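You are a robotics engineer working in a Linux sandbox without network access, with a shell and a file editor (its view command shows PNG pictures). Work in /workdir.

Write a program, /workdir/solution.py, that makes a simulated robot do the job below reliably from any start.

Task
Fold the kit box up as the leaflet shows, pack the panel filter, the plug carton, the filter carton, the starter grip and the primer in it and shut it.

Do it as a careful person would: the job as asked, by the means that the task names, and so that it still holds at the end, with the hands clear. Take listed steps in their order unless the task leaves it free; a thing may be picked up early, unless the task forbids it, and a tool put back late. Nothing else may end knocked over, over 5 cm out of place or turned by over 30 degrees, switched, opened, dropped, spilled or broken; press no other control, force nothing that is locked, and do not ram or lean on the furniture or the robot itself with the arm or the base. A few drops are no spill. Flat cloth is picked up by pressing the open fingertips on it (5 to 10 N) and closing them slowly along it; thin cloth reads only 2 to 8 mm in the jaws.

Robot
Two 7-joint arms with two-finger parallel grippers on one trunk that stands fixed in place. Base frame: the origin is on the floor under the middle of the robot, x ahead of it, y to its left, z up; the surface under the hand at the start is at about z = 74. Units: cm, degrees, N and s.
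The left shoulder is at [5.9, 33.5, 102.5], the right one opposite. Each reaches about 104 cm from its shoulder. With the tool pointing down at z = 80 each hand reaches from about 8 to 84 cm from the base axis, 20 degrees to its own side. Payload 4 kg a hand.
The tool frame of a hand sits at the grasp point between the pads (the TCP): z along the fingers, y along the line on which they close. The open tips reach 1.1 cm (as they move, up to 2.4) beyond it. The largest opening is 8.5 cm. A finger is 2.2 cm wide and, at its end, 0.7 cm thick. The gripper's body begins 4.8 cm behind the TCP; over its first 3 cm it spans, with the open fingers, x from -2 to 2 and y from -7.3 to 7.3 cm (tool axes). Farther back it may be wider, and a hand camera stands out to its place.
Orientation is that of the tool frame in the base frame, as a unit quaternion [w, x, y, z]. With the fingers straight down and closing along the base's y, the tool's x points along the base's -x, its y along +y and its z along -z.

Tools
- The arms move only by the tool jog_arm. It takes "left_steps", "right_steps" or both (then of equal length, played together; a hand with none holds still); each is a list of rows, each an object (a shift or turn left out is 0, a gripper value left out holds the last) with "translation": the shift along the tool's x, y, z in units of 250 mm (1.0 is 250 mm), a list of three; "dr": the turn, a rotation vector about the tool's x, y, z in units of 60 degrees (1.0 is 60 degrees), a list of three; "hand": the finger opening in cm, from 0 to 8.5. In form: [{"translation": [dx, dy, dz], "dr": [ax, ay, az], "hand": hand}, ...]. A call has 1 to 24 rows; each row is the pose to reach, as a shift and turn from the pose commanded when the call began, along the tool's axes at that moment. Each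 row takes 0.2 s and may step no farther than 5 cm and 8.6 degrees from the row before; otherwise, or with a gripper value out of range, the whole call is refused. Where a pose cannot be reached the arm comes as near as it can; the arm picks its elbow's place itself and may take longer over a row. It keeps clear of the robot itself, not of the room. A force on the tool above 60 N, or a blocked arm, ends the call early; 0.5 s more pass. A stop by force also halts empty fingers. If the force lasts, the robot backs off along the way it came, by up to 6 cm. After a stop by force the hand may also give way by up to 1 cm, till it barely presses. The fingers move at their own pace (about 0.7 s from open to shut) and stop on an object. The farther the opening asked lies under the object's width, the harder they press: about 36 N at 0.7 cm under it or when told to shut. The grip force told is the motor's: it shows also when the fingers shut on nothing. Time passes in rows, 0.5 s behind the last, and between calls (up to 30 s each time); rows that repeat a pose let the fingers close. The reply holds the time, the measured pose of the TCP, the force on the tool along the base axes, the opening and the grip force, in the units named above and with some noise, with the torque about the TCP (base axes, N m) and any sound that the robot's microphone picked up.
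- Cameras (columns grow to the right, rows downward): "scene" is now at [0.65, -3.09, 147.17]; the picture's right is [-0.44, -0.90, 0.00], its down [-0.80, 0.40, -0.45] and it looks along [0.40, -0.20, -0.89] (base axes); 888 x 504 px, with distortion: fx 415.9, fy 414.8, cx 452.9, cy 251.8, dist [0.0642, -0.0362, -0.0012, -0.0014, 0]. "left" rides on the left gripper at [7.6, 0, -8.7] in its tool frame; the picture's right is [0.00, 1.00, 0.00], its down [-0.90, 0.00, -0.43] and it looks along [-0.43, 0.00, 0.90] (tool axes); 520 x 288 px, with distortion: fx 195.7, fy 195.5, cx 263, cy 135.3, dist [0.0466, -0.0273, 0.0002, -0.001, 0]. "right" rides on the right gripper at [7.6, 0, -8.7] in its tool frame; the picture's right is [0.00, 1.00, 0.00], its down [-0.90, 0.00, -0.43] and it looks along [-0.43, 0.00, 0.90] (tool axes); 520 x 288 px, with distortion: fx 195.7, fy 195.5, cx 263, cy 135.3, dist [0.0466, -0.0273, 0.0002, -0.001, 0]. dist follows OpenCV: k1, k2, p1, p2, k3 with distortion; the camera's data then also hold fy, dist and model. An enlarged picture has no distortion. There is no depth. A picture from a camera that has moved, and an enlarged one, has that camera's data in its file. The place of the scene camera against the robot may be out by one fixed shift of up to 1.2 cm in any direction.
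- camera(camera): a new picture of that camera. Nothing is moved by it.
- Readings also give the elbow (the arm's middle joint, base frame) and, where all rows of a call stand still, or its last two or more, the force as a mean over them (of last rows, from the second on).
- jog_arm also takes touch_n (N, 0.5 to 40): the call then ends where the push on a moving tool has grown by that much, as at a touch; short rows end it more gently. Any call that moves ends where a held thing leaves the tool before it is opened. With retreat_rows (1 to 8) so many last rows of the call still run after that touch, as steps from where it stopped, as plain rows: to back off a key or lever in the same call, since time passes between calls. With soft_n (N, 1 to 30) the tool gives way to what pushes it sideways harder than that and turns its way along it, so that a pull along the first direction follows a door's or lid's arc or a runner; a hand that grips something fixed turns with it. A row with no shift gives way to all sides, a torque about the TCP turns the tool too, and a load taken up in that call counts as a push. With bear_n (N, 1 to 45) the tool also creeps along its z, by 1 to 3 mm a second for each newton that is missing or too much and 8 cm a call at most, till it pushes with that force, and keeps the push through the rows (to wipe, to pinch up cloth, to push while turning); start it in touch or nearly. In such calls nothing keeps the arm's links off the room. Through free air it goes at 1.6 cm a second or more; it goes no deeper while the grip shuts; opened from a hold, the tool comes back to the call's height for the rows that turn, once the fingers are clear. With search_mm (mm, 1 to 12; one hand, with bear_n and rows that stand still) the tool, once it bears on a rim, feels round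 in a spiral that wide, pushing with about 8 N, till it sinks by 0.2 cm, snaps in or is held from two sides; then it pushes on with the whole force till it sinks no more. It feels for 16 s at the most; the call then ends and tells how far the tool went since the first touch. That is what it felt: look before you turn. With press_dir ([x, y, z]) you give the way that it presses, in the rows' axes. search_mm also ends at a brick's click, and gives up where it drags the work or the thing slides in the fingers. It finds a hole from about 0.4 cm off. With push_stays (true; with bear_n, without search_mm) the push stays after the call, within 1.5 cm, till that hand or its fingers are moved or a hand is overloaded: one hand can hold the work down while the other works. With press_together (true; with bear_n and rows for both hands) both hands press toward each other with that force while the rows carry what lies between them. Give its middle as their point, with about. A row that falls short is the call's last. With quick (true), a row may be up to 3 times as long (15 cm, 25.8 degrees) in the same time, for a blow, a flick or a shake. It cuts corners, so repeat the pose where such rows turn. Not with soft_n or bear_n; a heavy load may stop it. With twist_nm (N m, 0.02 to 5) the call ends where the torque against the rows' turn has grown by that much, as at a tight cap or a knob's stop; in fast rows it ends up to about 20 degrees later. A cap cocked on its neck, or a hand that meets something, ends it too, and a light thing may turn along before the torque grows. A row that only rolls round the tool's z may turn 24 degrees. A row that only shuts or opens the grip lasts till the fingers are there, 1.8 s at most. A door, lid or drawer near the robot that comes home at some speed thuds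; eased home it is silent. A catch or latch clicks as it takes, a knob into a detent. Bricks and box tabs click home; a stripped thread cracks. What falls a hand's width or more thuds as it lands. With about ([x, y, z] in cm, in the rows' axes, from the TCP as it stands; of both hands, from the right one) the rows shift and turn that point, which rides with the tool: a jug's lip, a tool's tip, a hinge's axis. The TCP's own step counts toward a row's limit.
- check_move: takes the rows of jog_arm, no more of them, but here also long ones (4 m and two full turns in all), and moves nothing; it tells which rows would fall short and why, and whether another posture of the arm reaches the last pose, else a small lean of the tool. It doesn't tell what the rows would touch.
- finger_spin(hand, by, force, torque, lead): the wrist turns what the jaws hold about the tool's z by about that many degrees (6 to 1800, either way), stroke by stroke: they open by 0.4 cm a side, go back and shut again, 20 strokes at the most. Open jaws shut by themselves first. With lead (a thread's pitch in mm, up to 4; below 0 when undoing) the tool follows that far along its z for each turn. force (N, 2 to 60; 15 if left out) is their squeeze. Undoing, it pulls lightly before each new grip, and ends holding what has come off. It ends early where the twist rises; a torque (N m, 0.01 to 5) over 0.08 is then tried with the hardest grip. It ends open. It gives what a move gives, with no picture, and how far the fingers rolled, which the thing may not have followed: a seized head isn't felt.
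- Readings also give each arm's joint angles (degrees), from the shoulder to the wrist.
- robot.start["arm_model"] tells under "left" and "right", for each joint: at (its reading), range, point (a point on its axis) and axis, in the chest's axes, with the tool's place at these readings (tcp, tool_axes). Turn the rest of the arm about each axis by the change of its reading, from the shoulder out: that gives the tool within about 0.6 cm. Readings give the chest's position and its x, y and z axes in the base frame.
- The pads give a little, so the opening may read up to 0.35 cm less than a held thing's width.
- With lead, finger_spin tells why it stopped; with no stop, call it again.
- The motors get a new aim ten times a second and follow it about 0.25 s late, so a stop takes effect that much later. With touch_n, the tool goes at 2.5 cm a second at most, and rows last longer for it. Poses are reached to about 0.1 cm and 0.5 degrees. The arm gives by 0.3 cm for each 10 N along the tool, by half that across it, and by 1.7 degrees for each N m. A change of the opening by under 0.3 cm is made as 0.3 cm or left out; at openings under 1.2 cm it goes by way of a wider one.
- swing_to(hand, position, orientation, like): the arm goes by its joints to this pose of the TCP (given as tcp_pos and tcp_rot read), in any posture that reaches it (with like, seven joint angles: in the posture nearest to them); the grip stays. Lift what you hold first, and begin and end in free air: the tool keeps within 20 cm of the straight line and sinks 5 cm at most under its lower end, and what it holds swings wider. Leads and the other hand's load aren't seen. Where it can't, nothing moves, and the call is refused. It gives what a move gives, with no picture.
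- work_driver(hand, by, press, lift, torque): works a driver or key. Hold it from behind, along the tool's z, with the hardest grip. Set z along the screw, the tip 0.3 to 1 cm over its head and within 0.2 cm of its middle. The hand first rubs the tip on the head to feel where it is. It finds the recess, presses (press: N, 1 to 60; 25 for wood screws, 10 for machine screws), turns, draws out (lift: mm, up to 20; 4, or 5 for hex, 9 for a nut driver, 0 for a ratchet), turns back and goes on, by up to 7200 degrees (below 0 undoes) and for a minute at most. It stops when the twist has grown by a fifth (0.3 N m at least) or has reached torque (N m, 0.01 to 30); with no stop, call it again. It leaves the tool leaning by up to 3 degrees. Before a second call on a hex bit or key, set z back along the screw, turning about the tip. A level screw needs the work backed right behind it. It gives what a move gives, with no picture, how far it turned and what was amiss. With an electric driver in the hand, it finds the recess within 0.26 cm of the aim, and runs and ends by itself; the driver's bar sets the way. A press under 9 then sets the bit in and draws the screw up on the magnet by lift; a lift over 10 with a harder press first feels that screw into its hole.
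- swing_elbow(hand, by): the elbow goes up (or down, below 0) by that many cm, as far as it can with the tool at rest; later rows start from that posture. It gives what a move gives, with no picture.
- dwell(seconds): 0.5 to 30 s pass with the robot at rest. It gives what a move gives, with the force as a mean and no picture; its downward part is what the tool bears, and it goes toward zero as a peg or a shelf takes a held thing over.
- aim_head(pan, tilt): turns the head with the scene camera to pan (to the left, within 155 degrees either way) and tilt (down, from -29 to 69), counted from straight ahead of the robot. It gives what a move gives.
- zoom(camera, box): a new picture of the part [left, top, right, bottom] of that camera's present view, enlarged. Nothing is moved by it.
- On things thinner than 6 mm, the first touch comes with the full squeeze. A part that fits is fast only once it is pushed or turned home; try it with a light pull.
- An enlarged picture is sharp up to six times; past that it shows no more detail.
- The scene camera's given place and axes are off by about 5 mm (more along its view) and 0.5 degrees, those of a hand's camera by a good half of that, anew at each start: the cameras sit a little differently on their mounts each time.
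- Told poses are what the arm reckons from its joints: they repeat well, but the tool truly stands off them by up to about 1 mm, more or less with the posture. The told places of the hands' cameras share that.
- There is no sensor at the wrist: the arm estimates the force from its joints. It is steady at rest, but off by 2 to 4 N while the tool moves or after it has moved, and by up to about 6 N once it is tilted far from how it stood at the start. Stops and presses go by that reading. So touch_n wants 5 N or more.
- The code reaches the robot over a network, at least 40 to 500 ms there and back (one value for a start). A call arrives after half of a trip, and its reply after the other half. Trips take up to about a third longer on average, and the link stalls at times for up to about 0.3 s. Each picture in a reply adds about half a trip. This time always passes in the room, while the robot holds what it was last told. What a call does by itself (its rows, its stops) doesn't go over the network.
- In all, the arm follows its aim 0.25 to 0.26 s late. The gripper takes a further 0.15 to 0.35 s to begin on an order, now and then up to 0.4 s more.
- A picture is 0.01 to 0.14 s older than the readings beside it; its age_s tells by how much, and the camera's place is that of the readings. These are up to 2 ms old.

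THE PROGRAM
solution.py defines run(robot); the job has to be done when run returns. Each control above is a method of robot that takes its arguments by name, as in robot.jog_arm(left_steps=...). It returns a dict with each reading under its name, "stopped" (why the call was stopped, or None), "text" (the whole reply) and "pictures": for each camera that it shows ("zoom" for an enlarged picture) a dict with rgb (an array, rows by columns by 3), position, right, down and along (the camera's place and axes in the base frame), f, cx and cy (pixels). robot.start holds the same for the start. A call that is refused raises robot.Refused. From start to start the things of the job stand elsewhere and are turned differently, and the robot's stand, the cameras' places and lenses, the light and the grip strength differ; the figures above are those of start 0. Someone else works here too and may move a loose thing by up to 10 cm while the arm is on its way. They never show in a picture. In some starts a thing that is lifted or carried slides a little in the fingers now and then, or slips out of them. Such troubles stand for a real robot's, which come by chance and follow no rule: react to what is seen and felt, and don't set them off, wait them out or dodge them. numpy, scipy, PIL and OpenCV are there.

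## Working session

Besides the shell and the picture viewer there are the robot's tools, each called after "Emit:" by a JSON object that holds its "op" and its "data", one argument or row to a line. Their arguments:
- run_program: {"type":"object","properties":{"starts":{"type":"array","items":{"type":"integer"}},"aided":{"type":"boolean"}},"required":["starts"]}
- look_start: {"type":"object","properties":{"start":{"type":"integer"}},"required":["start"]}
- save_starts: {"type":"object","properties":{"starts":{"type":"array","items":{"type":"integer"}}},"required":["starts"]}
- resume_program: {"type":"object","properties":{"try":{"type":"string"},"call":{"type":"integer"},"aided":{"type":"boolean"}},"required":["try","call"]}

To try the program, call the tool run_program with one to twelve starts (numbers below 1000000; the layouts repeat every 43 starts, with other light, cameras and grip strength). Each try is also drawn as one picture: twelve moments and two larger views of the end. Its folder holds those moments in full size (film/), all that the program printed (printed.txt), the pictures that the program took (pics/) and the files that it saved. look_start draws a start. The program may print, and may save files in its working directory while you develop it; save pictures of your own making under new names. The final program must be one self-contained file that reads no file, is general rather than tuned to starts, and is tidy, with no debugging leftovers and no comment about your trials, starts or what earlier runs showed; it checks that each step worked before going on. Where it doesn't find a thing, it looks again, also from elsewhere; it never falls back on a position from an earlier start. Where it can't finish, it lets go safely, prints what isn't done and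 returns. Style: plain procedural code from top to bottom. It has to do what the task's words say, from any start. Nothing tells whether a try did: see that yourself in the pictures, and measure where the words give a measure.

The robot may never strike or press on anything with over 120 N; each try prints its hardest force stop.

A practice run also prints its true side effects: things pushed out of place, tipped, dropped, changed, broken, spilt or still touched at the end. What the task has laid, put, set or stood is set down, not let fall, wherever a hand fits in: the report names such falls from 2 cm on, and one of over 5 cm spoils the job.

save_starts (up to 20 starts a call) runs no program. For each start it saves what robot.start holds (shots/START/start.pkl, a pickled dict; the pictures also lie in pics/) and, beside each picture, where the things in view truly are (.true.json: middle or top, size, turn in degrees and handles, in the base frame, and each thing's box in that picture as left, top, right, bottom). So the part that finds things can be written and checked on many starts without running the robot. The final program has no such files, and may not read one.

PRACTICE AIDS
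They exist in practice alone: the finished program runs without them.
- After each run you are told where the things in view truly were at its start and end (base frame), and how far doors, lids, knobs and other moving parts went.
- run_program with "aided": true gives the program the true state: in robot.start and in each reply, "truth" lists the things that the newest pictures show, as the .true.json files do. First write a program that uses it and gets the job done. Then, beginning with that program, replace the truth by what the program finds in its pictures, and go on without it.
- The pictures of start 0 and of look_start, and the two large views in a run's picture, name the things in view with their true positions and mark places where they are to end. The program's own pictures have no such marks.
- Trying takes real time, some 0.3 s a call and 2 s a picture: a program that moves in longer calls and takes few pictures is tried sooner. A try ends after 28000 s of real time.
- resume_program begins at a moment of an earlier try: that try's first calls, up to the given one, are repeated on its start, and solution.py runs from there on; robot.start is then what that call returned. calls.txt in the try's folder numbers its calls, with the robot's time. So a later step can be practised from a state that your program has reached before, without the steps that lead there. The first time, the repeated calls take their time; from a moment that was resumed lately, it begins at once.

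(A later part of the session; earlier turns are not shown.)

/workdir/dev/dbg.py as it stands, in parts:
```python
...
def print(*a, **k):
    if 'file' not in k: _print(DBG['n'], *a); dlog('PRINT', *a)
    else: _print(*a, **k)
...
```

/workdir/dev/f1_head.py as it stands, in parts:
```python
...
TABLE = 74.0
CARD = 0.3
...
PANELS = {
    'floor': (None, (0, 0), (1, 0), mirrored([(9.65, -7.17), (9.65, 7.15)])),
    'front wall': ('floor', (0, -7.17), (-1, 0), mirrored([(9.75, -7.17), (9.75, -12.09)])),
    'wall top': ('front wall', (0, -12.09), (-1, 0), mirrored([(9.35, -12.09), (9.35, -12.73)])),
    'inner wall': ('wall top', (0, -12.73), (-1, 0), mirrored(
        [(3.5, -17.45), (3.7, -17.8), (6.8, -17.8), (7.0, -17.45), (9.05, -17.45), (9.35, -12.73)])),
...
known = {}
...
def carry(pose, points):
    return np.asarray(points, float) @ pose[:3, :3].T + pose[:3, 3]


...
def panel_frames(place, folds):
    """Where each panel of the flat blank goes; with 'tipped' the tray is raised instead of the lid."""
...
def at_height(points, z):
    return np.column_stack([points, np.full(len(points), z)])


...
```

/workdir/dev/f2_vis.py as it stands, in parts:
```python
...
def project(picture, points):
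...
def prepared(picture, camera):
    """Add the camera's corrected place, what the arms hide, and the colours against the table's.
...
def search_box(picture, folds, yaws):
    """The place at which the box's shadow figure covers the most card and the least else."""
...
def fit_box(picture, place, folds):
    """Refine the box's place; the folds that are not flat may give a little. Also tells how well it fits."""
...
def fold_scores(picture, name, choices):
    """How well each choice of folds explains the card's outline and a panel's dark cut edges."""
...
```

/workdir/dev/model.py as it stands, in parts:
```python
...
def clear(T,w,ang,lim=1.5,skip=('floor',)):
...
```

View /workdir/tmp/m1.png

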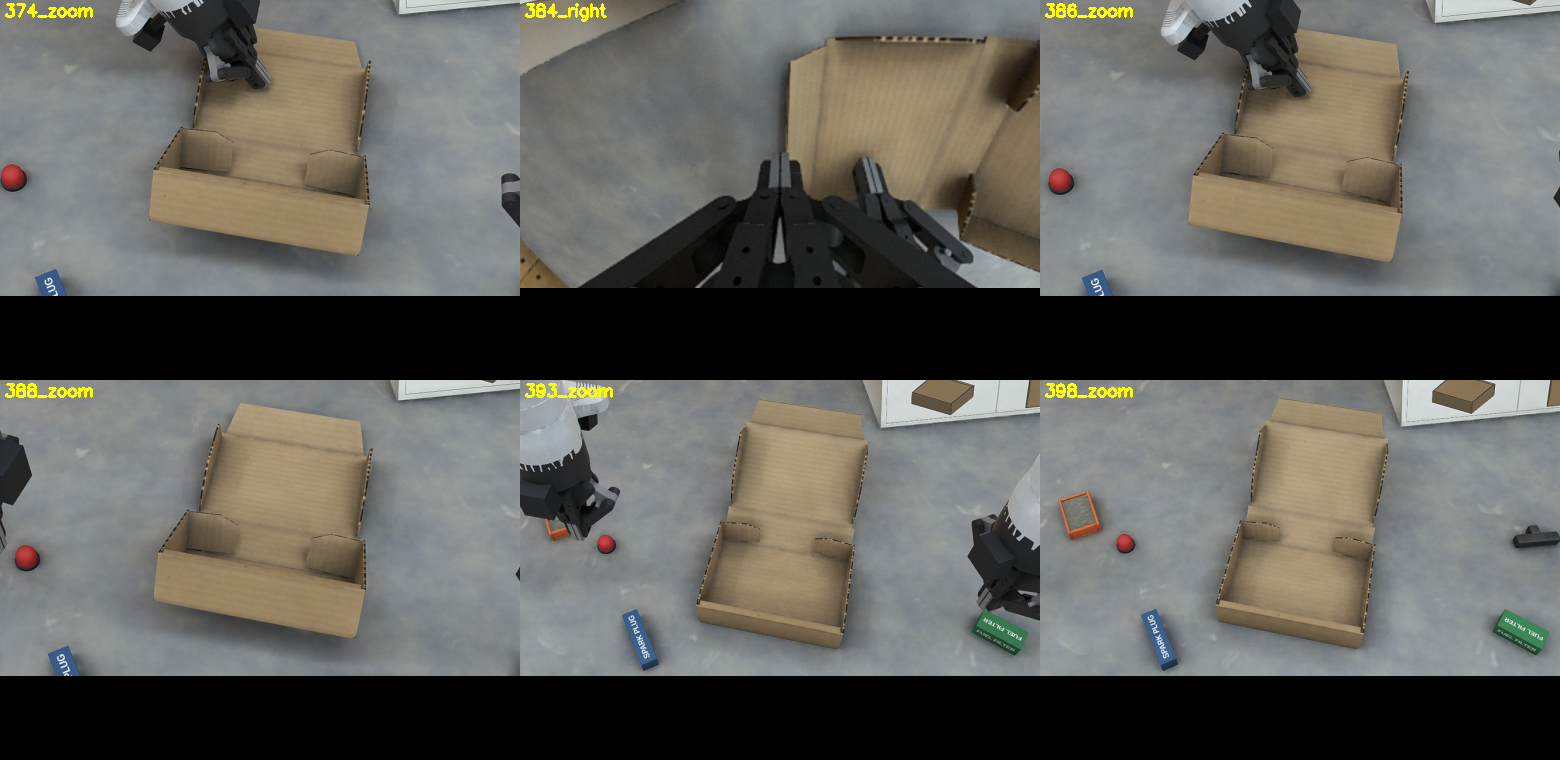

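```bash
cd /workdir; sed -n '1,225p;311,400p' dev/f2_vis.py
```

```text
# ---------------------------------------------------------------- readings

def note(reply):
    """Keep a reply's readings, and count the clicks of the box's tabs."""
    if 'left_tcp_pos' in reply:
        known['reading'] = reply
        known['clicks'] += sum(line.count('click') for line in reply['text'].splitlines() if line.startswith('heard'))
    return reply


def measured(hand):
    w, x, y, z = known['reading'][hand + '_tcp_rot']
    return frame(known['reading'][hand + '_tcp_pos'], Rotation.from_quat([x, y, z, w]).as_matrix())


def opening(hand):
    return float(np.clip(known['reading'][hand + '_grip_width'], 0, 8.5))


def squeeze(hand):
    return known['reading'][hand + '_finger_force']


def force(hand):
    """The force on a hand, along the box's axes."""
    return on_table(known['box'])[:3, :3].T @ known['reading'][hand + '_contact_force']


def fingertip(hand):
    """Where the middle between a hand's fingertips is, in the box frame."""
    return carry(np.linalg.inv(on_table(known['box'])) @ measured(hand), [0, 0, reach(opening(hand))])


# ---------------------------------------------------------------- pictures

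def placed(picture, error):
    """The picture with its camera's place corrected by a mount error (shift and turn, own axes)."""
    axes = unit([picture['right'], picture['down'], picture['along']]).T
    return {**picture, 'eye': picture['position'] + axes @ error[:3],
            'axes': axes @ Rotation.from_rotvec(error[3:6], degrees=True).as_matrix()}


def project(picture, points):
    local = (np.asarray(points, float) - picture['eye']) @ picture['axes']
    depth = np.maximum(local[..., 2], 0.5)
    x, y = local[..., 0] / depth, local[..., 1] / depth
    if picture.get('dist') is not None:
        k1, k2, p1, p2, k3 = picture['dist']
        r2 = np.minimum(x * x + y * y, 2.6)
        gain = 1 + k1 * r2 + k2 * r2 ** 2 + k3 * r2 ** 3
        x, y = (x * gain + 2 * p1 * x * y + p2 * (r2 + 2 * x * x),
                y * gain + 2 * p2 * x * y + p1 * (r2 + 2 * y * y))
    return np.stack([picture['cx'] + picture['f'] * x, picture['cy'] + picture.get('fy', picture['f']) * y], -1)


def sample(layer, pixels, outside=0.0):
    return map_coordinates(np.asarray(layer, np.float32), [pixels[..., 1], pixels[..., 0]], order=1, cval=outside)


def painted(picture, polygons):
    """A mask of these polygons in space as the picture would show them."""
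    mask = np.zeros(picture['rgb'].shape[:2], np.uint8)
    for polygon in polygons:
        cv2.fillPoly(mask, [np.round(np.clip(project(picture, polygon), -4e3, 4e3) * 8).astype(np.int32)], 1, shift=3)
    return mask


def hidden_by_arms(picture):
    """A mask of the arms, each taken as a chain of balls."""
    mask = np.zeros(picture['rgb'].shape[:2], np.uint8)
    for hand in SIDE:
        tool, elbow = measured(hand), known['reading'][hand + '_elbow']
        balls = finger_balls(opening(hand))
        if picture['camera'] != hand:
            arm = np.vstack([balls_along(carry(tool, [0, 0, -31]), elbow, 7), balls_along(elbow, shoulder(hand), 7)])
            balls = np.vstack([balls, HAND_BALLS, np.column_stack([carry(np.linalg.inv(tool), arm[:, :3]), arm[:, 3]])])
        centres = carry(tool, balls[:, :3])
        depths = (centres - picture['eye']) @ picture['axes'][:, 2]
        for pixel, depth, radius in zip(project(picture, centres), depths, balls[:, 3] * 1.1 + 0.3):
            if depth > radius:
                cv2.circle(mask, tuple(int(v) for v in pixel), int(radius * picture['f'] / depth), 1, -1)
    return mask > 0


def prepared(picture, camera):
    """Add the camera's corrected place, what the arms hide, and the colours against the table's.

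    Where the picture is overexposed, the warmth of card is judged by its green instead of its red.
    """
    picture = {**placed(picture, known['mounts'][camera]), 'camera': camera}
    picture['hidden'] = hidden_by_arms(picture)
    logs = np.log(cv2.GaussianBlur(picture['rgb'].astype(np.float32), (0, 0), 0.7) + 4)
    clipped = logs > np.log(250)
    if camera not in known['greys']:
        bench = at_height(around([(35, -45), (85, -45), (85, 45), (35, 45)], 2)[0], TABLE)
        seen = logs[(painted(picture, [bench]) > 0) & ~picture['hidden'] & ~clipped.any(-1)]
        warmth = seen[:, 0] - seen[:, 2]
        known['greys'][camera] = np.median(seen[warmth < np.percentile(warmth, 15) + 0.2], 0)
    red, green, blue = np.moveaxis(logs - known['greys'][camera], -1, 0)
    red = np.where(clipped[..., 0], np.maximum(red, blue + 1.6 * (green - blue)), red)
    blue = np.where(clipped[..., 2], np.maximum(blue, red), blue)
    picture['warmth'] = red - blue
    picture['green'] = green - (red + blue) / 2
    picture['light'] = (red + green + blue) / 3
    picture['card'] = np.clip((picture['warmth'] - 0.08) / 0.24, 0, 1) * (picture['warmth'] < 0.8)
    return picture


def look(camera):
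    reply = note(known['robot'].camera(camera=camera))
    known['views'][camera] = {key: value for key, value in reply['pictures'][camera].items() if key != 'rgb'}
    return prepared(reply['pictures'][camera], camera)


def look_closer(points):
    """An enlarged picture from the scene camera that holds these points."""
    view = known['views']['scene']
    pixels = project(placed(view, known['mounts']['scene']), points)
    middle = (pixels.max(0) + pixels.min(0)) / 2
    half = max(np.ptp(pixels[:, 0]) / 1.76, np.ptp(pixels[:, 1])) / 2 * np.array([1.76, 1])
    low, high = np.maximum(middle - half, 0), np.minimum(middle + half, known['scene size'])
    reply = note(known['robot'].zoom(camera='scene', box=[int(v) for v in (*low, *high)]))
    return prepared(reply['pictures']['zoom'], 'scene')


def shadow_of(picture, points, z):
    """The places (x, y) on the level plane z that the camera sees in line with these points."""
    rays = np.asarray(points) - picture['eye']
    return (picture['eye'] + rays * (z - picture['eye'][2]) / rays[:, 2:])[:, :2]


def top_view(picture, layer, xs, ys, z):
    """A layer of the picture laid out on the level plane z; rows run along x, columns along y."""
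    grid = np.stack(np.broadcast_arrays(xs[:, None], ys[None, :], z), -1)
    return sample(layer, project(picture, grid))


# ---------------------------------------------------------------- finding the box

def in_box(place):
    """A place on the table, told in the box frame."""
    return np.append(carry(np.linalg.inv(on_table(known['box'])), [*place[:2], TABLE])[:2], place[2] - known['box'][2])


def squared():
    """The box's axes that point most nearly to the robot's right, ahead and up."""
    return rot([0, 0, 1], -90 * round((known['box'][2] + 90) / 90))


def slot_of(name):
    x, y, direction = SLOTS[name]
    return np.append(carry(on_table(known['box']), [x, y, 0])[:2], known['box'][2] + direction)


def box_faces(place, folds):
    frames = panel_frames(place, folds)
    faces = []
    for name, panel in PANELS.items():
        low, high = (carry(frames[name], at_height(panel[3], z)) for z in (0, CARD))
        faces += [low, high] + [[low[i - 1], low[i], high[i], high[i - 1]] for i in range(len(low))]
    return faces


def card_votes(picture):
    """For each pixel 1 if it shows card, -1 if it does not, and 0 if an arm hides it."""
    return np.where(picture['hidden'], 0, 2 * picture['card'] - 1).astype(np.float32)


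def search_box(picture, folds, yaws):
    """The place at which the box's shadow figure covers the most card and the least else."""
    step, half = 0.4, 90
    xs, ys = np.arange(-6, 116, step), np.arange(-76, 76, step)
    votes = top_view(picture, card_votes(picture), xs, ys, TABLE)
    around_here = known.get('box', (50, 0))
    best = (-np.inf, None)
    for yaw in yaws:
        figure = np.zeros((2 * half + 1, 2 * half + 1), np.uint8)
        for face in box_faces([*around_here[:2], yaw], folds):
            corners = shadow_of(picture, face, TABLE)
            cv2.fillPoly(figure, [np.round((corners - around_here[:2]) / step + half)[:, ::-1].astype(np.int32)], 1)
        fringe = cv2.dilate(figure, np.ones((9, 9), np.uint8))
        scores = cv2.matchTemplate(votes, 2 * figure.astype(np.float32) - fringe, cv2.TM_CCORR)
        i, j = np.unravel_index(scores.argmax(), scores.shape)
        if scores[i, j] > best[0]:
            best = (scores[i, j], np.array([xs[i + half], ys[j + half], (yaw + 270) % 360 - 270]))
    return best[1]


def edge_marks(picture, place, folds, span):
    """Pair the box's outer edges with the card's edges in the picture, up to span cm away.

    Gives the panels, the points on them, the pixels found, the edges' normals, and the share of
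    the edges in view that was found.
    """
    frames = panel_frames(place, folds)
    figure = cv2.morphologyEx(painted(picture, box_faces(place, folds)), cv2.MORPH_CLOSE, np.ones((3, 3)))
    names, points, pixels, normals = [], [], [], []
    for name, (rim, directions) in RIMS.items():
        low, high = (project(picture, carry(frames[name], at_height(rim, z))) for z in (0, CARD))
        ahead = project(picture, carry(frames[name], at_height(rim + 0.1 * directions, 0))) - low
        for turn in (1, -1):
            normal = turn * unit(ahead[:, ::-1] * [1, -1] + 1e-9)
            upper = ((high - low) * normal).sum(1) > 0
            names += [name] * len(rim)
            points.append(at_height(rim, upper * CARD))
            pixels.append(np.where(upper[:, None], high, low))
            normals.append(normal)
    names, points, pixels, normals = np.array(names), np.vstack(points), np.vstack(pixels), np.vstack(normals)
    scale = picture['f'] / np.linalg.norm(frames[None][:3, 3] - picture['eye'])
    steps = np.arange(-round(2 * span * scale) - 6, round(2 * span * scale) + 7) / 2
    lines = pixels[:, None] + steps[:, None] * normals[:, None]
    model = sample(figure, lines)
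    outer = (model[:, steps >= 1.5].max(1) < 0.5) & (model[:, steps <= -1.5].min(1) > 0.5)
    outer &= sample(picture['hidden'], lines, 1).max(1) == 0
    card = sample(picture['card'], lines)
    offsets = (card.sum(1) - len(steps) / 2) / 2
    mismatch = np.abs(card - (steps < offsets[:, None])).sum(1) / 2
    found = outer & (card[:, :3].min(1) > 0.7) & (card[:, -3:].max(1) < 0.3) & (mismatch < 1.5 + 0.1 * span * scale)
    pixels = pixels + offsets[:, None] * normals
    return names[found], points[found], pixels[found], normals[found], found.sum() / max(outer.sum(), 1)


def edge_errors(picture, place, folds, marks):


def locate_box():
    """Measure where the box is now, with a hand's camera if an arm hides it. Gives the scene camera's picture."""
    picture = look_closer(box_points(4))
    place, fit = fit_box(picture, known['box'], known['folds'])
    for hand in SIDE:
        if fit < 0.5 and np.linalg.norm(measured(hand)[:2, 3] - known['box'][:2]) < 22:
            place, fit = fit_box(look(hand), known['box'], known['folds'])
    for span, enough in ((45, 0.5), (120, 0.4)):
        if fit < enough:
            place = search_box(look('scene'), known['folds'], known['box'][2] + np.arange(-span, span + 1, 3))
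            picture = look_closer(box_points(4, place))
            place, fit = fit_box(picture, place, known['folds'])
    if fit < 0.4:
        raise RuntimeError('the box is not seen as it should be')
    known['box'] = place
    known['parts'].update({name: slot_of(name) for name in known['packed']})
    return picture
```

```bash
cd /workdir; cat dev/f3_parts.py; cat runs/094_start366/pics/384_right.json | head -c 600
```

```text
# ---------------------------------------------------------------- finding the parts and the leaflet

def floor_under(place):
    """How far above the table a thing rests at this place: on the table, on the box's floor or on a packed part."""
    for name in known['packed']:
        spot = carry(np.linalg.inv(on_table(slot_of(name))), [*place[:2], TABLE])
        if place is not known['parts'][name] and (np.abs(spot[:2]) < np.array(PARTS[name][:2]) / 2).all():
            return CARD + PARTS[name][2]
    x, y, _ = in_box(place)
    return CARD if abs(x) < 9.5 and abs(y) < 7 else 0.0


def part_points(name, place=None):
    """Points on the top and on the sides of a part."""
    place = known['parts'][name] if place is None else place
    length, width, height = PARTS[name]
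    outline = around(mirrored([(length / 2, -width / 2), (length / 2, width / 2)]), 0.4)[0]
    if name == 'primer':
        outline = 1.3 * unit(outline)
    points = np.vstack([at_height(outline * size, z) for size, z in ((1, 1), (1, height), (0.5, height))])
    return carry(on_table(place), points + [0, 0, floor_under(place)])


def ray_hits(picture, pixels, z):
    """Where the rays through these pixels meet the level plane z."""
    lens = np.array([[picture['f'], 0, picture['cx']], [0, picture.get('fy', picture['f']), picture['cy']], [0, 0, 1]])
    dist = np.array(picture['dist'] if picture.get('dist') is not None else np.zeros(5), float)
    flat = cv2.undistortPoints(np.asarray(pixels, float).reshape(-1, 1, 2), lens, dist)[:, 0]
    rays = at_height(flat, 1) @ picture['axes'].T
    return picture['eye'] + rays * (z - picture['eye'][2]) / np.minimum(rays[:, 2:], -0.05)


def block(x0, x1, y0, y1, z0, z1, bevel=0.0):
    corners = np.array([(x, y, z) for x in (x0, x1) for y in (y0, y1) for z in (z0, z1)])
    inward = bevel * np.sign(corners.mean(0) - corners)
    return np.vstack([corners + inward * keep for keep in 1 - np.eye(3)])


def round_body(rings):
    return np.array([(r * cos(a), r * sin(a), z) for a in range(0, 360, 20) for r, z in rings])


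def part_pieces(name):
    """The coloured shape of a part, as convex pieces about the middle of its foot."""
    length, width, height = PARTS[name]
    if name == 'primer':
        return [round_body([(1.15, 0.3), (1.15, 1.05), (1.0, 1.6), (0.6, 2.02), (0, 2.15)])]
    if name == 'starter grip':
        return [block(-3.4, 3.4, -0.2, 1.6, 0, height, 0.3), block(-0.75, 0.75, -1.6, 0, 0.1, height - 0.1, 0.3)]
    return [block(-length / 2, length / 2, -width / 2, width / 2, 0, height)]


def postures(name):
    """The shapes that a part may show: as it lies and, once it has got lost, also tipped over."""
    tipped = {'primer': [round_body([(1.35 * sin(a), 1.35 * (1 + cos(a))) for a in range(0, 181, 20)])],
              'starter grip': [block(-3.4, 3.4, -0.9, 0.9, 0, 1.8, 0.3), block(-0.75, 0.75, -0.8, 0.8, 1, 3.2, 0.3)],
              'filter carton': [block(-3.1, 3.1, -1.1, 1.1, 0, 3.0)]}
    return [part_pieces(name), tipped[name]] if name in tipped and name in known['lost'] else [part_pieces(name)]


def close_to(mask, size):
    """The pixels on and round the solid patches of a mask."""
    solid = cv2.morphologyEx(mask.astype(np.uint8), cv2.MORPH_OPEN, np.ones((3, 3)))
    return cv2.dilate(solid, np.ones((size, size))) > 0


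def part_masks(picture, name):
    """Where the picture has a part's colour, judged more and less strictly. A tipped primer shows its grey foot."""
    warmth, green, light = picture['warmth'], picture['green'], picture['light']
    if name == 'plug carton':
        return [(warmth < -least) & (green < 0.2) for least in (0.4, 0.22)]
    if name == 'filter carton':
        return [(green > least) & (warmth < 0.3) for least in (0.3, 0.17)]
    red = (warmth > 0.5) & (green < -0.27 * warmth) & (green < -0.2)
    orange = [(warmth > least) & (green < -0.03) & ~close_to(red, 7) for least in (0.62, 0.45, 0.3)]
    if name == 'panel filter':
        return orange
    in_filter = binary_fill_holes(cv2.dilate(orange[0].astype(np.uint8), np.ones((3, 3))))
    greys = [(np.abs(warmth) < tint) & (np.abs(green) < 0.15) & (light < most) & ~in_filter
             for tint, most in ((0.25, -0.2), (0.25, -0.35), (0.25, -0.5), (0.6, -0.6))]
    if name == 'starter grip':
        return greys
    others = [ring for other in known['parts'] if other != name for ring in np.split(part_points(other), 3)]
    return [red | grey & (painted(picture, others) == 0) for grey in greys if name in known['lost']] + [red]


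def fit_part(picture, name, corners, contour, z):
    """The place that gives a part with these corners this outline in the picture, and how well the two overlap."""
    directions = np.array([(cos(a), sin(a)) for a in range(0, 360, 10)]).T
    extents = (contour @ directions).max(0)

    def seen(place):
        return project(picture, carry(on_table(place), corners) + [0, 0, z])

    def errors(values):
        return np.append((seen(values) @ directions).max(0) + values[3] - extents, values[3])

    spots = ray_hits(picture, contour, TABLE + z + PARTS[name][2] / 2)[:, :2]
    fits = [least_squares(errors, [*spots.mean(0), yaw, 0], x_scale=[1, 1, 10, 1], max_nfev=15)
            for yaw in ((0,) if name == 'primer' else (0, 45, 90, 135))]
    place = min(fits, key=lambda fit: fit.cost).x[:3]
    blob, model = (cv2.fillPoly(np.zeros(picture['light'].shape, np.uint8), [cv2.convexHull(outline)], 1)
                   for outline in (contour, np.round(seen(place)).astype(np.int32)))
    return place, (blob & model).sum() / (blob | model).sum()


def fit_grip(picture, spot, z):
    """The place near a spot at which the starter grip's outline lies best on sharp steps to dark grey, and how well.

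    Shadows can be as dark as the grip, but their edges are soft.
    """
    step, half, level = 0.12, 42, TABLE + z + 0.9
    xs, ys = (v + step * np.arange(-half - 25, half + 26) for v in spot)
    dark = top_view(picture, np.any(part_masks(picture, 'starter grip'), 0) & ~picture['hidden'], xs, ys, level)
    shade = top_view(picture, picture['light'] + 2 * (z > 0) * picture['warmth'], xs, ys, level)
    slopes = np.dstack(np.gradient(shade, step))
    slopes /= np.hypot(np.linalg.norm(slopes, axis=2, keepdims=True), 0.4)

    def best_at(pieces, yaw):
        figure = np.zeros((2 * half + 1, 2 * half + 1), np.float32)
        for piece in pieces:
            corners = shadow_of(picture, carry(on_table([*spot, yaw]), piece + [0, 0, z]), level)
            cells = np.round(8 * ((corners - spot) / step + half))[:, ::-1].astype(np.int32)
            cv2.fillPoly(figure, [cv2.convexHull(cells)], 1, shift=3)
        edges = np.dstack(np.gradient(-cv2.GaussianBlur(figure, (0, 0), 0.8)))
        scores = (cv2.matchTemplate(slopes, edges, cv2.TM_CCORR) / np.linalg.norm(edges, axis=2).sum()
                  * cv2.matchTemplate(dark, figure, cv2.TM_CCORR) / figure.sum())
        i, j = np.unravel_index(scores.argmax(), scores.shape)
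        return np.array([xs[i + half], ys[j + half], yaw]), scores[i, j]

    fits = [best_at(pieces, yaw) for pieces in postures('starter grip') for yaw in range(0, 360, 4)]
    return max(fits, key=lambda fit: fit[1])


def outlines(picture, name):
    """The outlines of the patches that have a part's colour and are in full view."""
    blind = cv2.dilate(picture['hidden'].astype(np.uint8), np.ones((3, 3)), borderValue=1)
    for mask in part_masks(picture, name):
        mask = (mask & ~picture['hidden']).astype(np.uint8)
        if name in ('starter grip', 'primer'):
            mask = cv2.morphologyEx(mask, cv2.MORPH_OPEN, np.ones((3, 3)))
        mask = cv2.morphologyEx(mask, cv2.MORPH_CLOSE, np.ones((5, 5)))
        for contour in cv2.findContours(mask, cv2.RETR_LIST, cv2.CHAIN_APPROX_NONE)[0]:
            if len(contour) >= 16 and blind[contour[:, 0, 1], contour[:, 0, 0]].mean() < 0.05:
                yield contour[:, 0]


def find_part(picture, name):
    """The place (x, y, yaw) of a part that lies in full view on the table or in the box, or None.

    A poorer match will do where the part was last seen, and round the spot where it got lost.
    """
    length, width, height = PARTS[name]
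    fits, patches = [], {}
    for contour in outlines(picture, name):
        spots = ray_hits(picture, contour, TABLE + height / 2)[:, :2]
        area = cv2.contourArea(cv2.convexHull(spots.astype(np.float32)))
        x, y = spots.mean(0)
        if 0.3 < area / (length * width) < 3.5 and known['edge'] - 1 < x < 95 and abs(y) < 60:
            if name == 'starter grip':
                patches[round(x / 2), round(y / 2)] = (x, y)
            else:
                fits += [fit_part(picture, name, body, contour, floor_under([x, y, 0])) for body, in postures(name)]
    fits += [fit_grip(picture, spot, floor_under([*spot, 0])) for spot in patches.values()]
    likely = [(known[kind][name][:2], radius) for kind, radius in (('parts', 2), ('lost', 15)) if name in known[kind]]
    fits = [(place, match + 0.15 * any(np.linalg.norm(place[:2] - spot) < radius for spot, radius in likely))
            for place, match in fits]
    return max(fits + [(None, 0.72)], key=lambda fit: fit[1])[0]


def find_leaflet(picture):
    """Points on the standing leaflet, raised from the line on which its white face meets the table."""
    xs, ys = np.arange(30, 110, 0.5), np.arange(-65, 65, 0.5)
    bright = picture['light'] > np.clip(picture['light'].max() - 0.04, 0.12, 0.25)
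    white = bright & (np.abs(picture['warmth']) < 0.25) & ~picture['hidden']
    mask = (top_view(picture, white, xs, ys, TABLE) > 0.5).astype(np.uint8)
    mask = binary_fill_holes(cv2.morphologyEx(mask, cv2.MORPH_CLOSE, np.ones((7, 7)))).astype(np.uint8)
    mask = cv2.morphologyEx(mask, cv2.MORPH_OPEN, np.ones((3, 3)))
    points = [np.array([[200.0, 0, TABLE]])]
    for contour in cv2.findContours(mask, cv2.RETR_EXTERNAL, cv2.CHAIN_APPROX_NONE)[0]:
        hull = cv2.approxPolyDP(cv2.convexHull(contour), 2, True)[:, 0]
        if cv2.contourArea(hull) < 600:
            continue
        corners = np.column_stack([xs[hull[:, 1]], ys[hull[:, 0]]])
        for a, b in zip(corners, np.roll(corners, -1, 0)):
            inward = unit((b - a)[::-1] * [1, -1])
            inward *= np.sign(inward @ (corners.mean(0) - a))
            if inward[0] > 0.7 and np.linalg.norm(b - a) > 10:
                for depth in np.r_[0:7:0.4, 7:20:0.8]:
                    height = min(29, 4.3 * depth, 2.3 * (20 - depth))
                    points.append(at_height(np.linspace(a, b, 25) + depth * inward, TABLE + height))
    return np.vstack(points)


def find_table_edge(picture):
    """How far ahead the table begins: the farthest step up in brightness in front of the work."""
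    xs = np.arange(15, 42, 0.25)
    table = np.where(picture['card'] > 0.3, 0, picture['light'])
    light = np.median(top_view(picture, table, xs, np.arange(-35.0, 35), TABLE), 1)
    steps = np.flatnonzero(light[3:] - light[:-3] > 0.25)
    return xs[steps.max() + 1] if len(steps) else xs[0]
{"position": [69.86, -18.26, 92.14], "right": [-0.983, 0.1833, -0.0042], "down": [0.164, 0.8888, 0.428], "along": [0.0822, 0.4201, -0.9038], "f": 195.7, "cx": 263.0, "cy": 135.3, "fy": 195.5, "dist": [0.0466, -0.0273, 0.0002, -0.001, 0], "model": "radial", "age_s": 0.038}
```

```bash
cd /workdir; d=runs/095_start366; grep -n "ANG flap\|ANG . *wing\|ANG right wing\|ANG left wing" $d/log.txt; n=$(grep "ANG flap" $d/log.txt | head -1 | cut -d' ' -f1); awk -v n=$n '$1>=n-14 && $1<=n' $d/log.txt | cut -c1-170; ls $d | grep "^v$n"; echo; grep -h "ANG flap" runs/09[1235]*/log.txt runs/08[0-9]*/log.txt | cut -d' ' -f2- | tr '\n' ';' | sed 's/ANG flap //g'
```

```text
337:324 ANG left wing 90 true 89.5 scene:[90] left:[90]
360:347 ANG right wing 90 true 89.9 scene:[90] right:[88]
372:359 ANG flap 40 true 44.7 scene:[32] right:[40]
346    . fold_up/park l[-2.4, 20.2, 0.8] F[-7.0, -3.0, 25.0] w0.0/31 r[23.9, -6.0, 15.6] F[-0.0, 1.0, -1.0] w0.0/33
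347 LOC [43.4, -4.0, -100.7] err[-0.1, -0.1, 0.1] yaw0.3 | lw=90 bw=36 lbe=84 rw=90 rbe=84 ls=89 rs=89
347 ANG right wing 90 true 89.9 scene:[90] right:[88]
348 LOC [43.4, -4.0, -100.7] err[-0.0, -0.1, 0.1] yaw0.3 | lw=90 bw=36 lbe=84 rw=90 rbe=84 ls=89 rs=89
349    . bend/travel l[-2.4, 20.2, 0.8] F[-6.0, -3.0, 25.0] w0.0/31 r[1.5, 30.6, 7.2] F[-1.0, 1.0, -3.0] w0.0/33
350    . fold_up/bend l[-2.4, 20.2, 0.8] F[-7.0, -3.0, 25.0] w0.0/30 r[1.4, 30.6, 3.0] F[-0.0, 3.0, 0.0] w0.0/34
351    . bend/lower l[-2.4, 20.2, 0.8] F[-7.0, -3.0, 25.0] w0.0/32 r[1.4, 30.7, 0.9] F[0.0, -0.0, -2.0] w0.0/33
352    . fold_up/bend l[-2.4, 20.2, 0.8] F[-7.0, -3.0, 25.0] w0.0/31 r[1.4, 30.7, 0.9] F[1.0, -0.0, -2.0] w0.0/33
353    . fold_up/bend l[-2.4, 20.2, 0.8] F[-7.0, -3.0, 25.0] w0.0/32 r[1.6, 30.6, -0.0] F[1.0, 2.0, 2.0] w0.0/33
354    . fold_up/bend l[-2.3, 20.0, 0.8] F[-3.0, -5.0, 24.0] w0.0/31 r[1.9, 28.5, 2.8] F[3.0, 10.0, 2.0] w0.0/33
355    . fold_up/bend l[-2.3, 20.0, 0.8] F[-3.0, -4.0, 24.0] w0.0/30 r[1.7, 25.5, 4.2] F[2.0, 5.0, 4.0] w0.0/33
356    . fold_up/bend l[-2.3, 20.1, 0.8] F[-3.0, -4.0, 24.0] w0.0/31 r[1.7, 28.7, 7.0] F[2.0, 1.0, -2.0] w0.0/33
358    . fold_up/park l[-2.3, 20.0, 0.8] F[-3.0, -4.0, 24.0] w0.0/31 r[23.9, -6.1, 15.4] F[-0.0, 1.0, -3.0] w0.0/33
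359 LOC [43.2, -3.7, -101.7] err[0.1, -0.0, 0.1] yaw0.3 | lw=90 f=45 bw=35 lbe=84 rw=90 rbe=84 ls=89 rs=89
359 ANG flap 40 true 44.7 scene:[32] right:[40]
v359_86_fit.pkl
v359_87_ang.pkl
v359_88_ang.pkl

38 true 45.1 scene:[38] left:[38];36 true 46.0 scene:[38] left:[36];38 true 45.3 scene:[58] right:[38];38 true 45.8 scene:[36] left:[38];42 true 45.8 scene:[32] right:[42];34 true 46.6 scene:[40] left:[34];40 true 45.4 scene:[56] right:[40];36 true 44.9 scene:[34] left:[36];20 true 23.6 scene:[22] left:[18];44 true 54.8 scene:[54] left:[44];40 true 45.3 scene:[56] right:[40];36 true 45.1 scene:[32] left:[36];36 true 45.6 scene:[36] left:[36];40 true 45.7 scene:[32] left:[40];36 true 46.0 scene:[34] left:[36];36 true 45.9 scene:[36] left:[36];44 true 45.7 scene:[54] right:[44];34 true 45.7 scene:[34] left:[34];36 true 44.4 scene:[32] left:[36];40 true 46.0 scene:[34] left:[40];32 true 45.1 scene:[58] left:[30];38 true 44.7 scene:[32] right:[40];34 true 44.4 scene:[30] left:[34];40 true 44.7 scene:[32] right:[40];38 true 45.5 scene:[38] right:[38];40 true 45.4 scene:[56] left:[40];38 true 45.6 scene:[50] left:[38];42 true 45.1 scene:[54] right:[42];36 true 46.5 scene:[40] left:[34];38 true 46.5 scene:[56] left:[38];38 true 45.4 scene:[54] left:[38];42 true 45.7 scene:[54] right:[42];44 true 45.8 scene:[54] right:[44];42 true 45.4 scene:[34] right:[42];40 true 46.2 scene:[56] right:[40];36 true 45.6 scene:[32] left:[36];36 true 45.7 scene:[34] left:[36];36 true 45.7 scene:[36] left:[36];40 true 45.5 scene:[30] left:[40];36 true 46.5 scene:[32] left:[36];42 true 45.7 scene:[34] right:[42];40 true 45.4 scene:[34] right:[40];40 true 44.5 scene:[30] right:[40];38 true 46.0 scene:[54] left:[38];
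```

```bash
cd /workdir; cat > tmp/off.py <<'E'
import sys,json,pickle,glob,cv2,numpy as np
src=''.join(open(f).read() for f in sorted(glob.glob('/workdir/dev/f[0-9]_*.py')))
exec(src)
def load(d,n,cam):
    j=json.load(open(f'{d}/pics/{n}.json')); j['rgb']=cv2.imread(f'{d}/pics/{n}.png')[...,::-1].copy()
    for k in ('position','right','down','along'): j[k]=np.array(j[k],float)
    return prepared(j,cam)
def loadpkl(f):
    s=pickle.load(open(f,'rb')); known.clear(); known.update(s['known']); known['reading']=s['reading']; known['leaflet']=np.array([[200.,0,TABLE]])
    p=dict(s['picture']); p['rgb']=cv2.imdecode(s['png'],1); return s,prepared(p,p['camera'])
def overlay(p,folds,names=None,col=(0,255,0),im=None,sc=3):
    im=cv2.resize(p['rgb'][...,::-1],None,fx=sc,fy=sc,interpolation=cv2.INTER_CUBIC) if im is None else im
    fr=panel_frames(known['box'],folds)
    for n in names or PANELS:
        q=project(p,carry(fr[n],at_height(PANELS[n][3],CARD/2))); cv2.polylines(im,[np.round((q+.5)*sc-.5).astype(np.int32)],True,col,1)
    return im
E
cat > tmp/t30.py <<'E'
exec(open('/workdir/tmp/off.py').read())
d='runs/094_start366'
s,p=loadpkl('runs/095_start366/v359_88_ang.pkl'); print(p['camera'],p['position'],known['box'],known['folds'])
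known['folds']['flap']=43.8
for n in ('374_zoom','386_zoom','388_zoom'):
    z=load(d,n,'scene'); pl=search_box(z,known['folds'],np.arange(-115,-85,2)) if n[:3]=='374' else known['box']
    f=dict(known['folds']); 
    if n[:3]=='374': f['flap']=0
    known['box'],fit=fit_box(z,pl,f); print(n,known['box'],fit)
    if n[:3]=='386':
        h=load(d,'384_right','right'); ch=[{'flap':a} for a in range(0,111,2)]
        a,b=fold_scores(z,'flap',ch),fold_scores(h,'flap',ch)
        print(np.round(a-a.max(),0)[::2]); print(np.round(b-b.max(),0)[::2]); print(2*a.argmax(),2*b.argmax(),2*(a+b).argmax())
        im=overlay(h,{**known['folds'],'flap':2*(a+b).argmax()},['flap','lid','right wing']); cv2.imwrite('tmp/m1.png',im)
E
python3 tmp/t30.py
```

```text
right [ 69.87 -18.45  92.04] [  43.22892631   -3.65397946 -101.72730002] {'right side': 89, 'right front ear': 90, 'right back ear': 79, 'left side': 89, 'left front ear': 90, 'left back ear': 79, 'front wall': 90, 'inner wall': 100, 'wall top': 80, 'back wall': 36, 'tipped': True, 'left wing': 90, 'right wing': 90, 'flap': 43.8}
374_zoom [  43.3281752    -3.98573492 -100.62059838] 1.0
386_zoom [  43.07566193   -3.65302108 -101.75504063] 1.0
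[-12. -10.  -8.  -6.  -5.  -2.  -2.  -1.  -0.  -0.  -0.  -0.  -0.  -0.
   0.  -0.  -1.  -3.  -4.  -6.  -8. -10. -13. -16. -19. -22. -25. -28.]
[-14. -14. -14. -14. -13. -12. -11. -10.  -6.  -0.  -3.  -7.  -9. -11.
 -13. -15. -18. -21. -25. -29. -30. -33. -34. -34. -34. -34. -33. -33.]
56 38 38
388_zoom [  43.05113592   -3.66122311 -101.72958557] 1.0
```

View /workdir/tmp/m1.png

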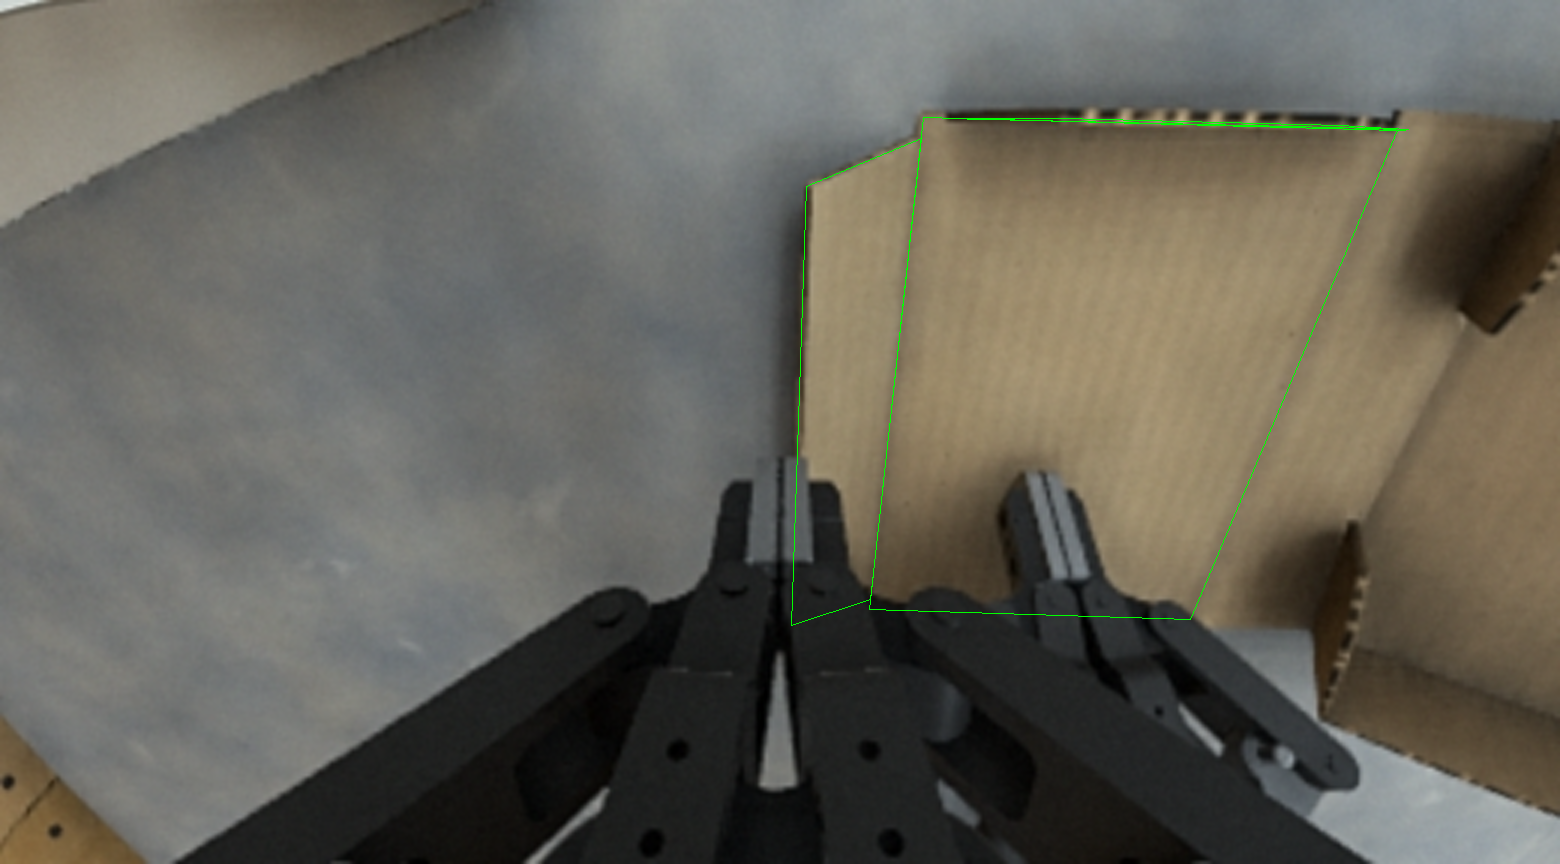

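```bash
cd /workdir; n=$(grep "STEP 12" runs/095_start366/log.txt | cut -d' ' -f1); echo $n; awk -v n=$n '$1>=n' runs/095_start366/log.txt | cut -c1-150 | sed 's/\.0\b//g'; ./mk from=095_start366:$n:12 tries=1
```

```text
456
456    . pack/park l[-24, -6, 17] F[-0, 1, -2] w8.52/0
456 PACKED primer True [-4.9, 3.7, 104.7]
456 === STEP 12 shut the lid t=886
457    . shut_lid/park l[-24, -5.9, 17] F[-1, 1, -2] w8.52/0 r[24, -6, 17] F[2, 3, -1] w8.52/0
458 LOC [43.2, -3.7, -101.5] err[0, -0.1, 0.1] yaw0.5 | ls=89 rs=89 lbe=84 rbe=84 wt=78 lw=90 rw=90 iw=101 fw=90
459    . steady_tray/travel l[-6.5, -7.1, 10.1] F[-4, -2, 0] w0/33
460    . steady_tray/travel l[-6.5, -7.1, 10] F[-1, -2, 4] w0/33
461 LOC [43.2, -3.7, -101.5] err[-0, -0.1, 0.1] yaw0.5 | wt=78 ls=89 iw=101 fw=90 lbe=84 bw=35 rs=89 rbe=84 lw=90
462    . shut_lid/steady_tray l[-6.5, -7, 6.8] F[-1, -2, 3] w0/33
463    . shut_lid/steady_tray l[-6.5, -6.9, 6] F[-5, -6, 24] w0/32
464    . shut_lid/travel r[18, 21.1, 15.7] F[-1, 1, -3] w0/33
465    . s/shut_lid r[-0, 24.6, 6] F[0, 2, -3] w0/33
466    . s/shut_lid r[0.1, 7.3, 16.3] F[-1, 2, -4] w0/33
467    . s/shut_lid r[0.1, 1.2, 10.2] F[-1, -0, -1] w0/32
468    . s/shut_lid l[-6.5, -7, 6.5] F[-3, -3, 1] w0/33
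469    . s/shut_lid l[-13, -9, 11.1] F[-1, 1, -1] w0/33
470    . s/shut_lid r[0.1, 0.9, 9.7] F[-1, 1, -2] w0/34
471 LOC [43.1, -3.7, -101.5] err[0.1, -0.1, 0.1] yaw0.5 | l=58 f=45 rw=90 wt=78 bw=90 lw=90 iw=101 rbe=90 fw=90
472    . shut_lid/travel l[-14, -9, 16.1] F[-1, -1, -1] w0/33
473    . s/shut_lid l[-4.1, -7.7, 14.4] F[-2, -1, -1] w0/32
474    . s/shut_lid l[-4.1, -7.9, 10.6] F[-3, -2, 2] w0/33
475    . s/shut_lid r[0, 9.5, 2.5] F[-0, -0, -1] w7.03/0
476    . s/shut_lid r[0, 8.4, 2.5] F[-1, 1, -3] w7.03/0
477    . s/shut_lid l[-4.1, -7.6, 9.6] F[0, -4, 1] w0/32
478    . s/shut_lid l[-4.1, -7.3, 9] F[-2, -5, 4] w0/32
479    . s/shut_lid l[-4.1, -7, 8.4] F[0, -6, 3] w0/31
480    . s/shut_lid l[-4.1, -6.5, 8.3] F[-1, -5, 1] w0/32
481    . s/shut_lid l[-4.1, -6.7, 7.4] F[-2, -5, 4] w0/31
482    . s/shut_lid l[-4.1, -6.9, 6.5] F[-1, -3, 2] w0/31
483    . s/shut_lid l[-4.1, -7, 5.6] F[-3, -3, 3] w0/31
484    . s/shut_lid l[-4.1, -7, 5.3] F[-4, -7, 21] w0/31
485    . s/shut_lid r[3.1, 0.9, 9.1] F[-2, 1, -2] w0/32
486    . s/shut_lid r[3.1, 0.9, 6.8] F[-1, 1, -2] w0/32
487    . s/shut_lid l[-4.1, -9, 5.8] F[-2, 2, -1] w0/33
488    . s/shut_lid r[3.1, 0.7, 5.2] F[-1, 0, 2] w0/32
489    . s/shut_lid r[3.1, 0.7, 7.6] F[0, 1, -5] w0/32
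490    . shut_lid/park l[-24.1, -6, 15.6] F[0, -0, -1] w0/33 r[24.1, -6, 15.6] F[-0, -0, -2] w0/32
491    . look_from_side/travel l[-17, -0, 14] F[-1, -2, 2] w8.52/0
493    . look_from_side/park l[-24, -6, 17.1] F[-1, 2, -1] w8.52/0
494 ANG lid 90 true 93.8 left:[90, 90] scene:[85, 96]
495 LOC [43.4, -3.8, -102.7] err[0.1, -0.1, 0.1] yaw0.3 | rs=90 ls=90 rw=89 lw=89 lfe=90 rfe=90 rbe=90 lbe=90 wt=78
495 ANG lid 90 true None left:[90, 90]
495 PRINT The kit box is folded, packed and shut.
495 PRINT end t=962
```

Emit:
{"op": "resume_program", "data": {
  "try": "094_start366",
  "call": 439,
  "aided": true
}}

```text
start 366: the program ran to its end; ended at 928 s after 42 calls; force stops 0; side effects: none; picture: runs/096_start366/film.png
truly, at the start (base frame, cm): kit box middle [59.0, -6.1, 74.1], turned 95.0 degrees; panel filter middle [55.4, 29.9, 75.0], turned -156.0 degrees; kit box inside top [58.9, -6.1, 74.3], turned 95.0 degrees; plug carton middle [34.8, 15.2, 75.1], turned 26.0 degrees; filter carton middle [42.6, -27.6, 75.1], turned 56.0 degrees; starter grip middle [52.6, -28.5, 74.9], turned 95.0 degrees; primer middle [50.5, 22.2, 75.1], turned 140.0 degrees; kit box left back ear middle [50.5, -19.0, 74.1], turned to 0.0 degrees (shut 90.0, open 0.0); kit box left side middle [60.0, -18.2, 74.1], turned to 0.0 degrees (shut 90.0, open 0.0); kit box back wall middle [49.4, -6.9, 74.1], turned to -0.0 degrees (shut 90.0, open 0.0); kit box left lid wing middle [41.0, -18.7, 74.1], turned to 0.0 degrees (shut 90.0, open 0.0); kit box lid middle [40.4, -7.7, 74.1], turned to 0.0 degrees (shut 90.0, open 0.0); kit box left front ear middle [69.7, -17.4, 74.1], turned to -0.0 degrees (shut 90.0, open 0.0); kit box front wall middle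 [68.6, -5.3, 74.1], turned to -0.0 degrees (shut 90.0, open 0.0); kit box lid flap middle [31.7, -8.4, 74.1], turned to 0.0 degrees (shut 90.0, open 0.0); kit box right back ear middle [48.5, 5.1, 74.1], turned to 0.0 degrees (shut 90.0, open 0.0)
truly, at the end (base frame, cm): kit box middle [42.9, -3.5, 74.1], turned -101.0 degrees; panel filter middle [42.4, 1.6, 75.3], turned 169.0 degrees; kit box inside top [43.1, -3.5, 74.3], turned -101.0 degrees; plug carton middle [45.9, -7.8, 75.4], turned -101.0 degrees; filter carton middle [40.3, -9.0, 75.4], turned -10.0 degrees; starter grip middle [41.2, -4.1, 75.2], turned -11.0 degrees; primer middle [47.7, 0.6, 75.4], turned 130.0 degrees; kit box right lid wing middle [48.1, -13.9, 84.3], turned to 89.5 degrees (shut 90.0, open 0.0)
truly, parts that move: kit box left back ear turns from 90 (shut) to 0 (open) degrees: 0 at the start, -34.6 to 155.3 on the way, 86.2 at the end; kit box left side turns from 90 (shut) to 0 (open) degrees: 0 at the start, 0 to 149 on the way, 89 at the end; kit box back wall turns from 90 (shut) to 0 (open) degrees: -0 at the start, -0.3 to 90.5 on the way, 88.7 at the end; kit box left lid wing turns from 90 (shut) to 0 (open) degrees: 0 at the start, 0 to 171 on the way, 90.1 at the end; kit box lid turns from 90 (shut) to 0 (open) degrees: 0 at the start, 0 to 89.9 on the way, 52.3 at the end; kit box left front ear turns from 90 (shut) to 0 (open) degrees: -0 at the start, -34.6 to 156.8 on the way, 89.6 at the end; kit box front wall turns from 90 (shut) to 0 (open) degrees: -0 at the start, -0.1 to 90.6 on the way, 89.6 at the end; kit box lid flap turns from 90 (shut) to 0 (open) degrees: 0 at the start, 0 to 48.8 on the way, 22.3 at the end
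495 Trouble on the way to shut the lid: the lid does not stay shut.
498 stopped by harness
498 end t=927
```

```bash
cd /workdir; cut -c1-150 runs/096_start366/log.txt | sed 's/\.0\b//g'
```

```text
456 === STEP 12 shut the lid t=840
457    . shut_lid/park l[-24, -6, 17] F[1, 1, 0] w8.52/0 r[24, -6.2, 17] F[1, 1, -1] w8.52/0
458 LOC [43.1, -3.7, -101.6] err[0.1, -0.1, 0.1] yaw0.4 | ls=88 rs=89 lfe=90 rfe=90 lbe=84 rbe=84 wt=77 lw=90 rw=90
459    . steady_tray/travel l[-6.5, -6.9, 10] F[-4, -2, 4] w0/33
460    . steady_tray/travel l[-6.5, -6.9, 10] F[-4, -2, 4] w0/33
461 LOC [43.1, -3.7, -101.6] err[0.1, -0.1, 0.1] yaw0.4 | lfe=90 wt=77 ls=88 iw=102 fw=90 lbe=84 rfe=90 bw=36 rs=89
462    . shut_lid/steady_tray l[-6.5, -7, 6.8] F[-2, -0, 3] w0/33
463    . shut_lid/steady_tray l[-6.5, -7, 6] F[-7, -3, 28] w0/31
464    . shut_lid/travel r[18.2, 21, 15.7] F[-0, 1, -3] w0/22
465    . s/shut_lid r[-0, 24.7, 6] F[-1, 3, -2] w0/22
466    . s/shut_lid r[-0, 7.5, 16.2] F[-0, 3, -2] w0/22
467    . s/shut_lid r[-0, 1.3, 10.2] F[-0, 2, -1] w0/22
468    . s/shut_lid l[-6.4, -7, 6.5] F[-1, -3, 1] w0/33
469    . s/shut_lid l[-12.9, -9, 11.1] F[-2, -2, 2] w0/33
470    . s/shut_lid r[-0, 1.1, 9.7] F[-0, 2, -2] w0/22
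471 LOC [43.1, -3.7, -101.7] err[0.1, -0.1, 0.1] yaw0.3 | l=58 f=39 rw=90 wt=77 bw=90 lw=90 iw=102 rbe=90 fw=90
472    . shut_lid/travel l[-14, -9, 16] F[-4, -2, -2] w0/33
473    . s/shut_lid l[-4, -7.7, 14.3] F[-2, 0, 1] w0/32
474    . s/shut_lid l[-4.1, -7.8, 10.6] F[-3, -2, 2] w0/32
475    . s/shut_lid r[0, 9.6, 2.4] F[1, 1, -2] w7.08/0
476    . s/shut_lid r[-0, 8.5, 2.5] F[-1, 4, -3] w7.08/0
477    . s/shut_lid l[-4, -7.5, 9.6] F[1, -3, 2] w0/33
478    . s/shut_lid l[-4, -7, 9] F[0, -1, 2] w0/33
479    . s/shut_lid l[-4, -6.7, 8.4] F[-2, -3, 3] w0/32
480    . s/shut_lid l[-4, -6.4, 8.3] F[-3, -5, 1] w0/33
481    . s/shut_lid l[-4, -6.4, 7.4] F[-1, -3, 3] w0/33
482    . s/shut_lid l[-4, -6.6, 6.5] F[-1, 1, 1] w0/33
483    . s/shut_lid l[-4, -6.7, 5.9] F[-3, -1, 8] w0/33
484    . s/shut_lid l[-4, -6.5, 5.6] F[-3, -3, 28] w0/32
485    . s/shut_lid r[3, 1, 9] F[1, 1, -2] w0/33
486    . s/shut_lid r[3, 1, 6.8] F[-0, 2, -3] w0/33
487    . s/shut_lid l[-4, -9, 5.9] F[-2, 2, 0] w0/33
488    . s/shut_lid r[2.9, 1, 5.6] F[1, 0, 8] w0/33
489    . s/shut_lid r[3, 0.8, 7.5] F[0, 1, -2] w0/33
490    . shut_lid/park l[-24, -5.9, 15.7] F[-1, -1, -1] w0/33 r[24, -5.9, 15.6] F[0, 1, -2] w0/33
491    . look_from_side/travel l[-17, -0, 14] F[-2, -1, 0] w8.52/0
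493    . look_from_side/park l[-24, -5.9, 17] F[0, 1, 0] w8.52/0
494 ANG lid 42 true None left:[55, 42] scene:[55, 48]
495 LOC [43, -3.6, -100.8] err[0.1, -0.1, 0.1] yaw0.2 | lw=90 rw=90 ls=89 rs=89 lfe=90 rfe=90 lbe=86 rbe=86 f=22
495 ANG lid 48 true None left:[52, 48]
495 ANG flap 34 true 22.3 left:[40] scene:[34]
495 PRINT Trouble on the way to shut the lid: the lid does not stay shut.
496    . stow/park l[-55.2, -12.5, 19.9] F[-1, -1, -0] w8.52/0
497    . stow/park r[48.9, 7.4, 18.6] F[0, 1, -1] w0/33
498 PRINT stopped by harness
498 PRINT end t=927
```

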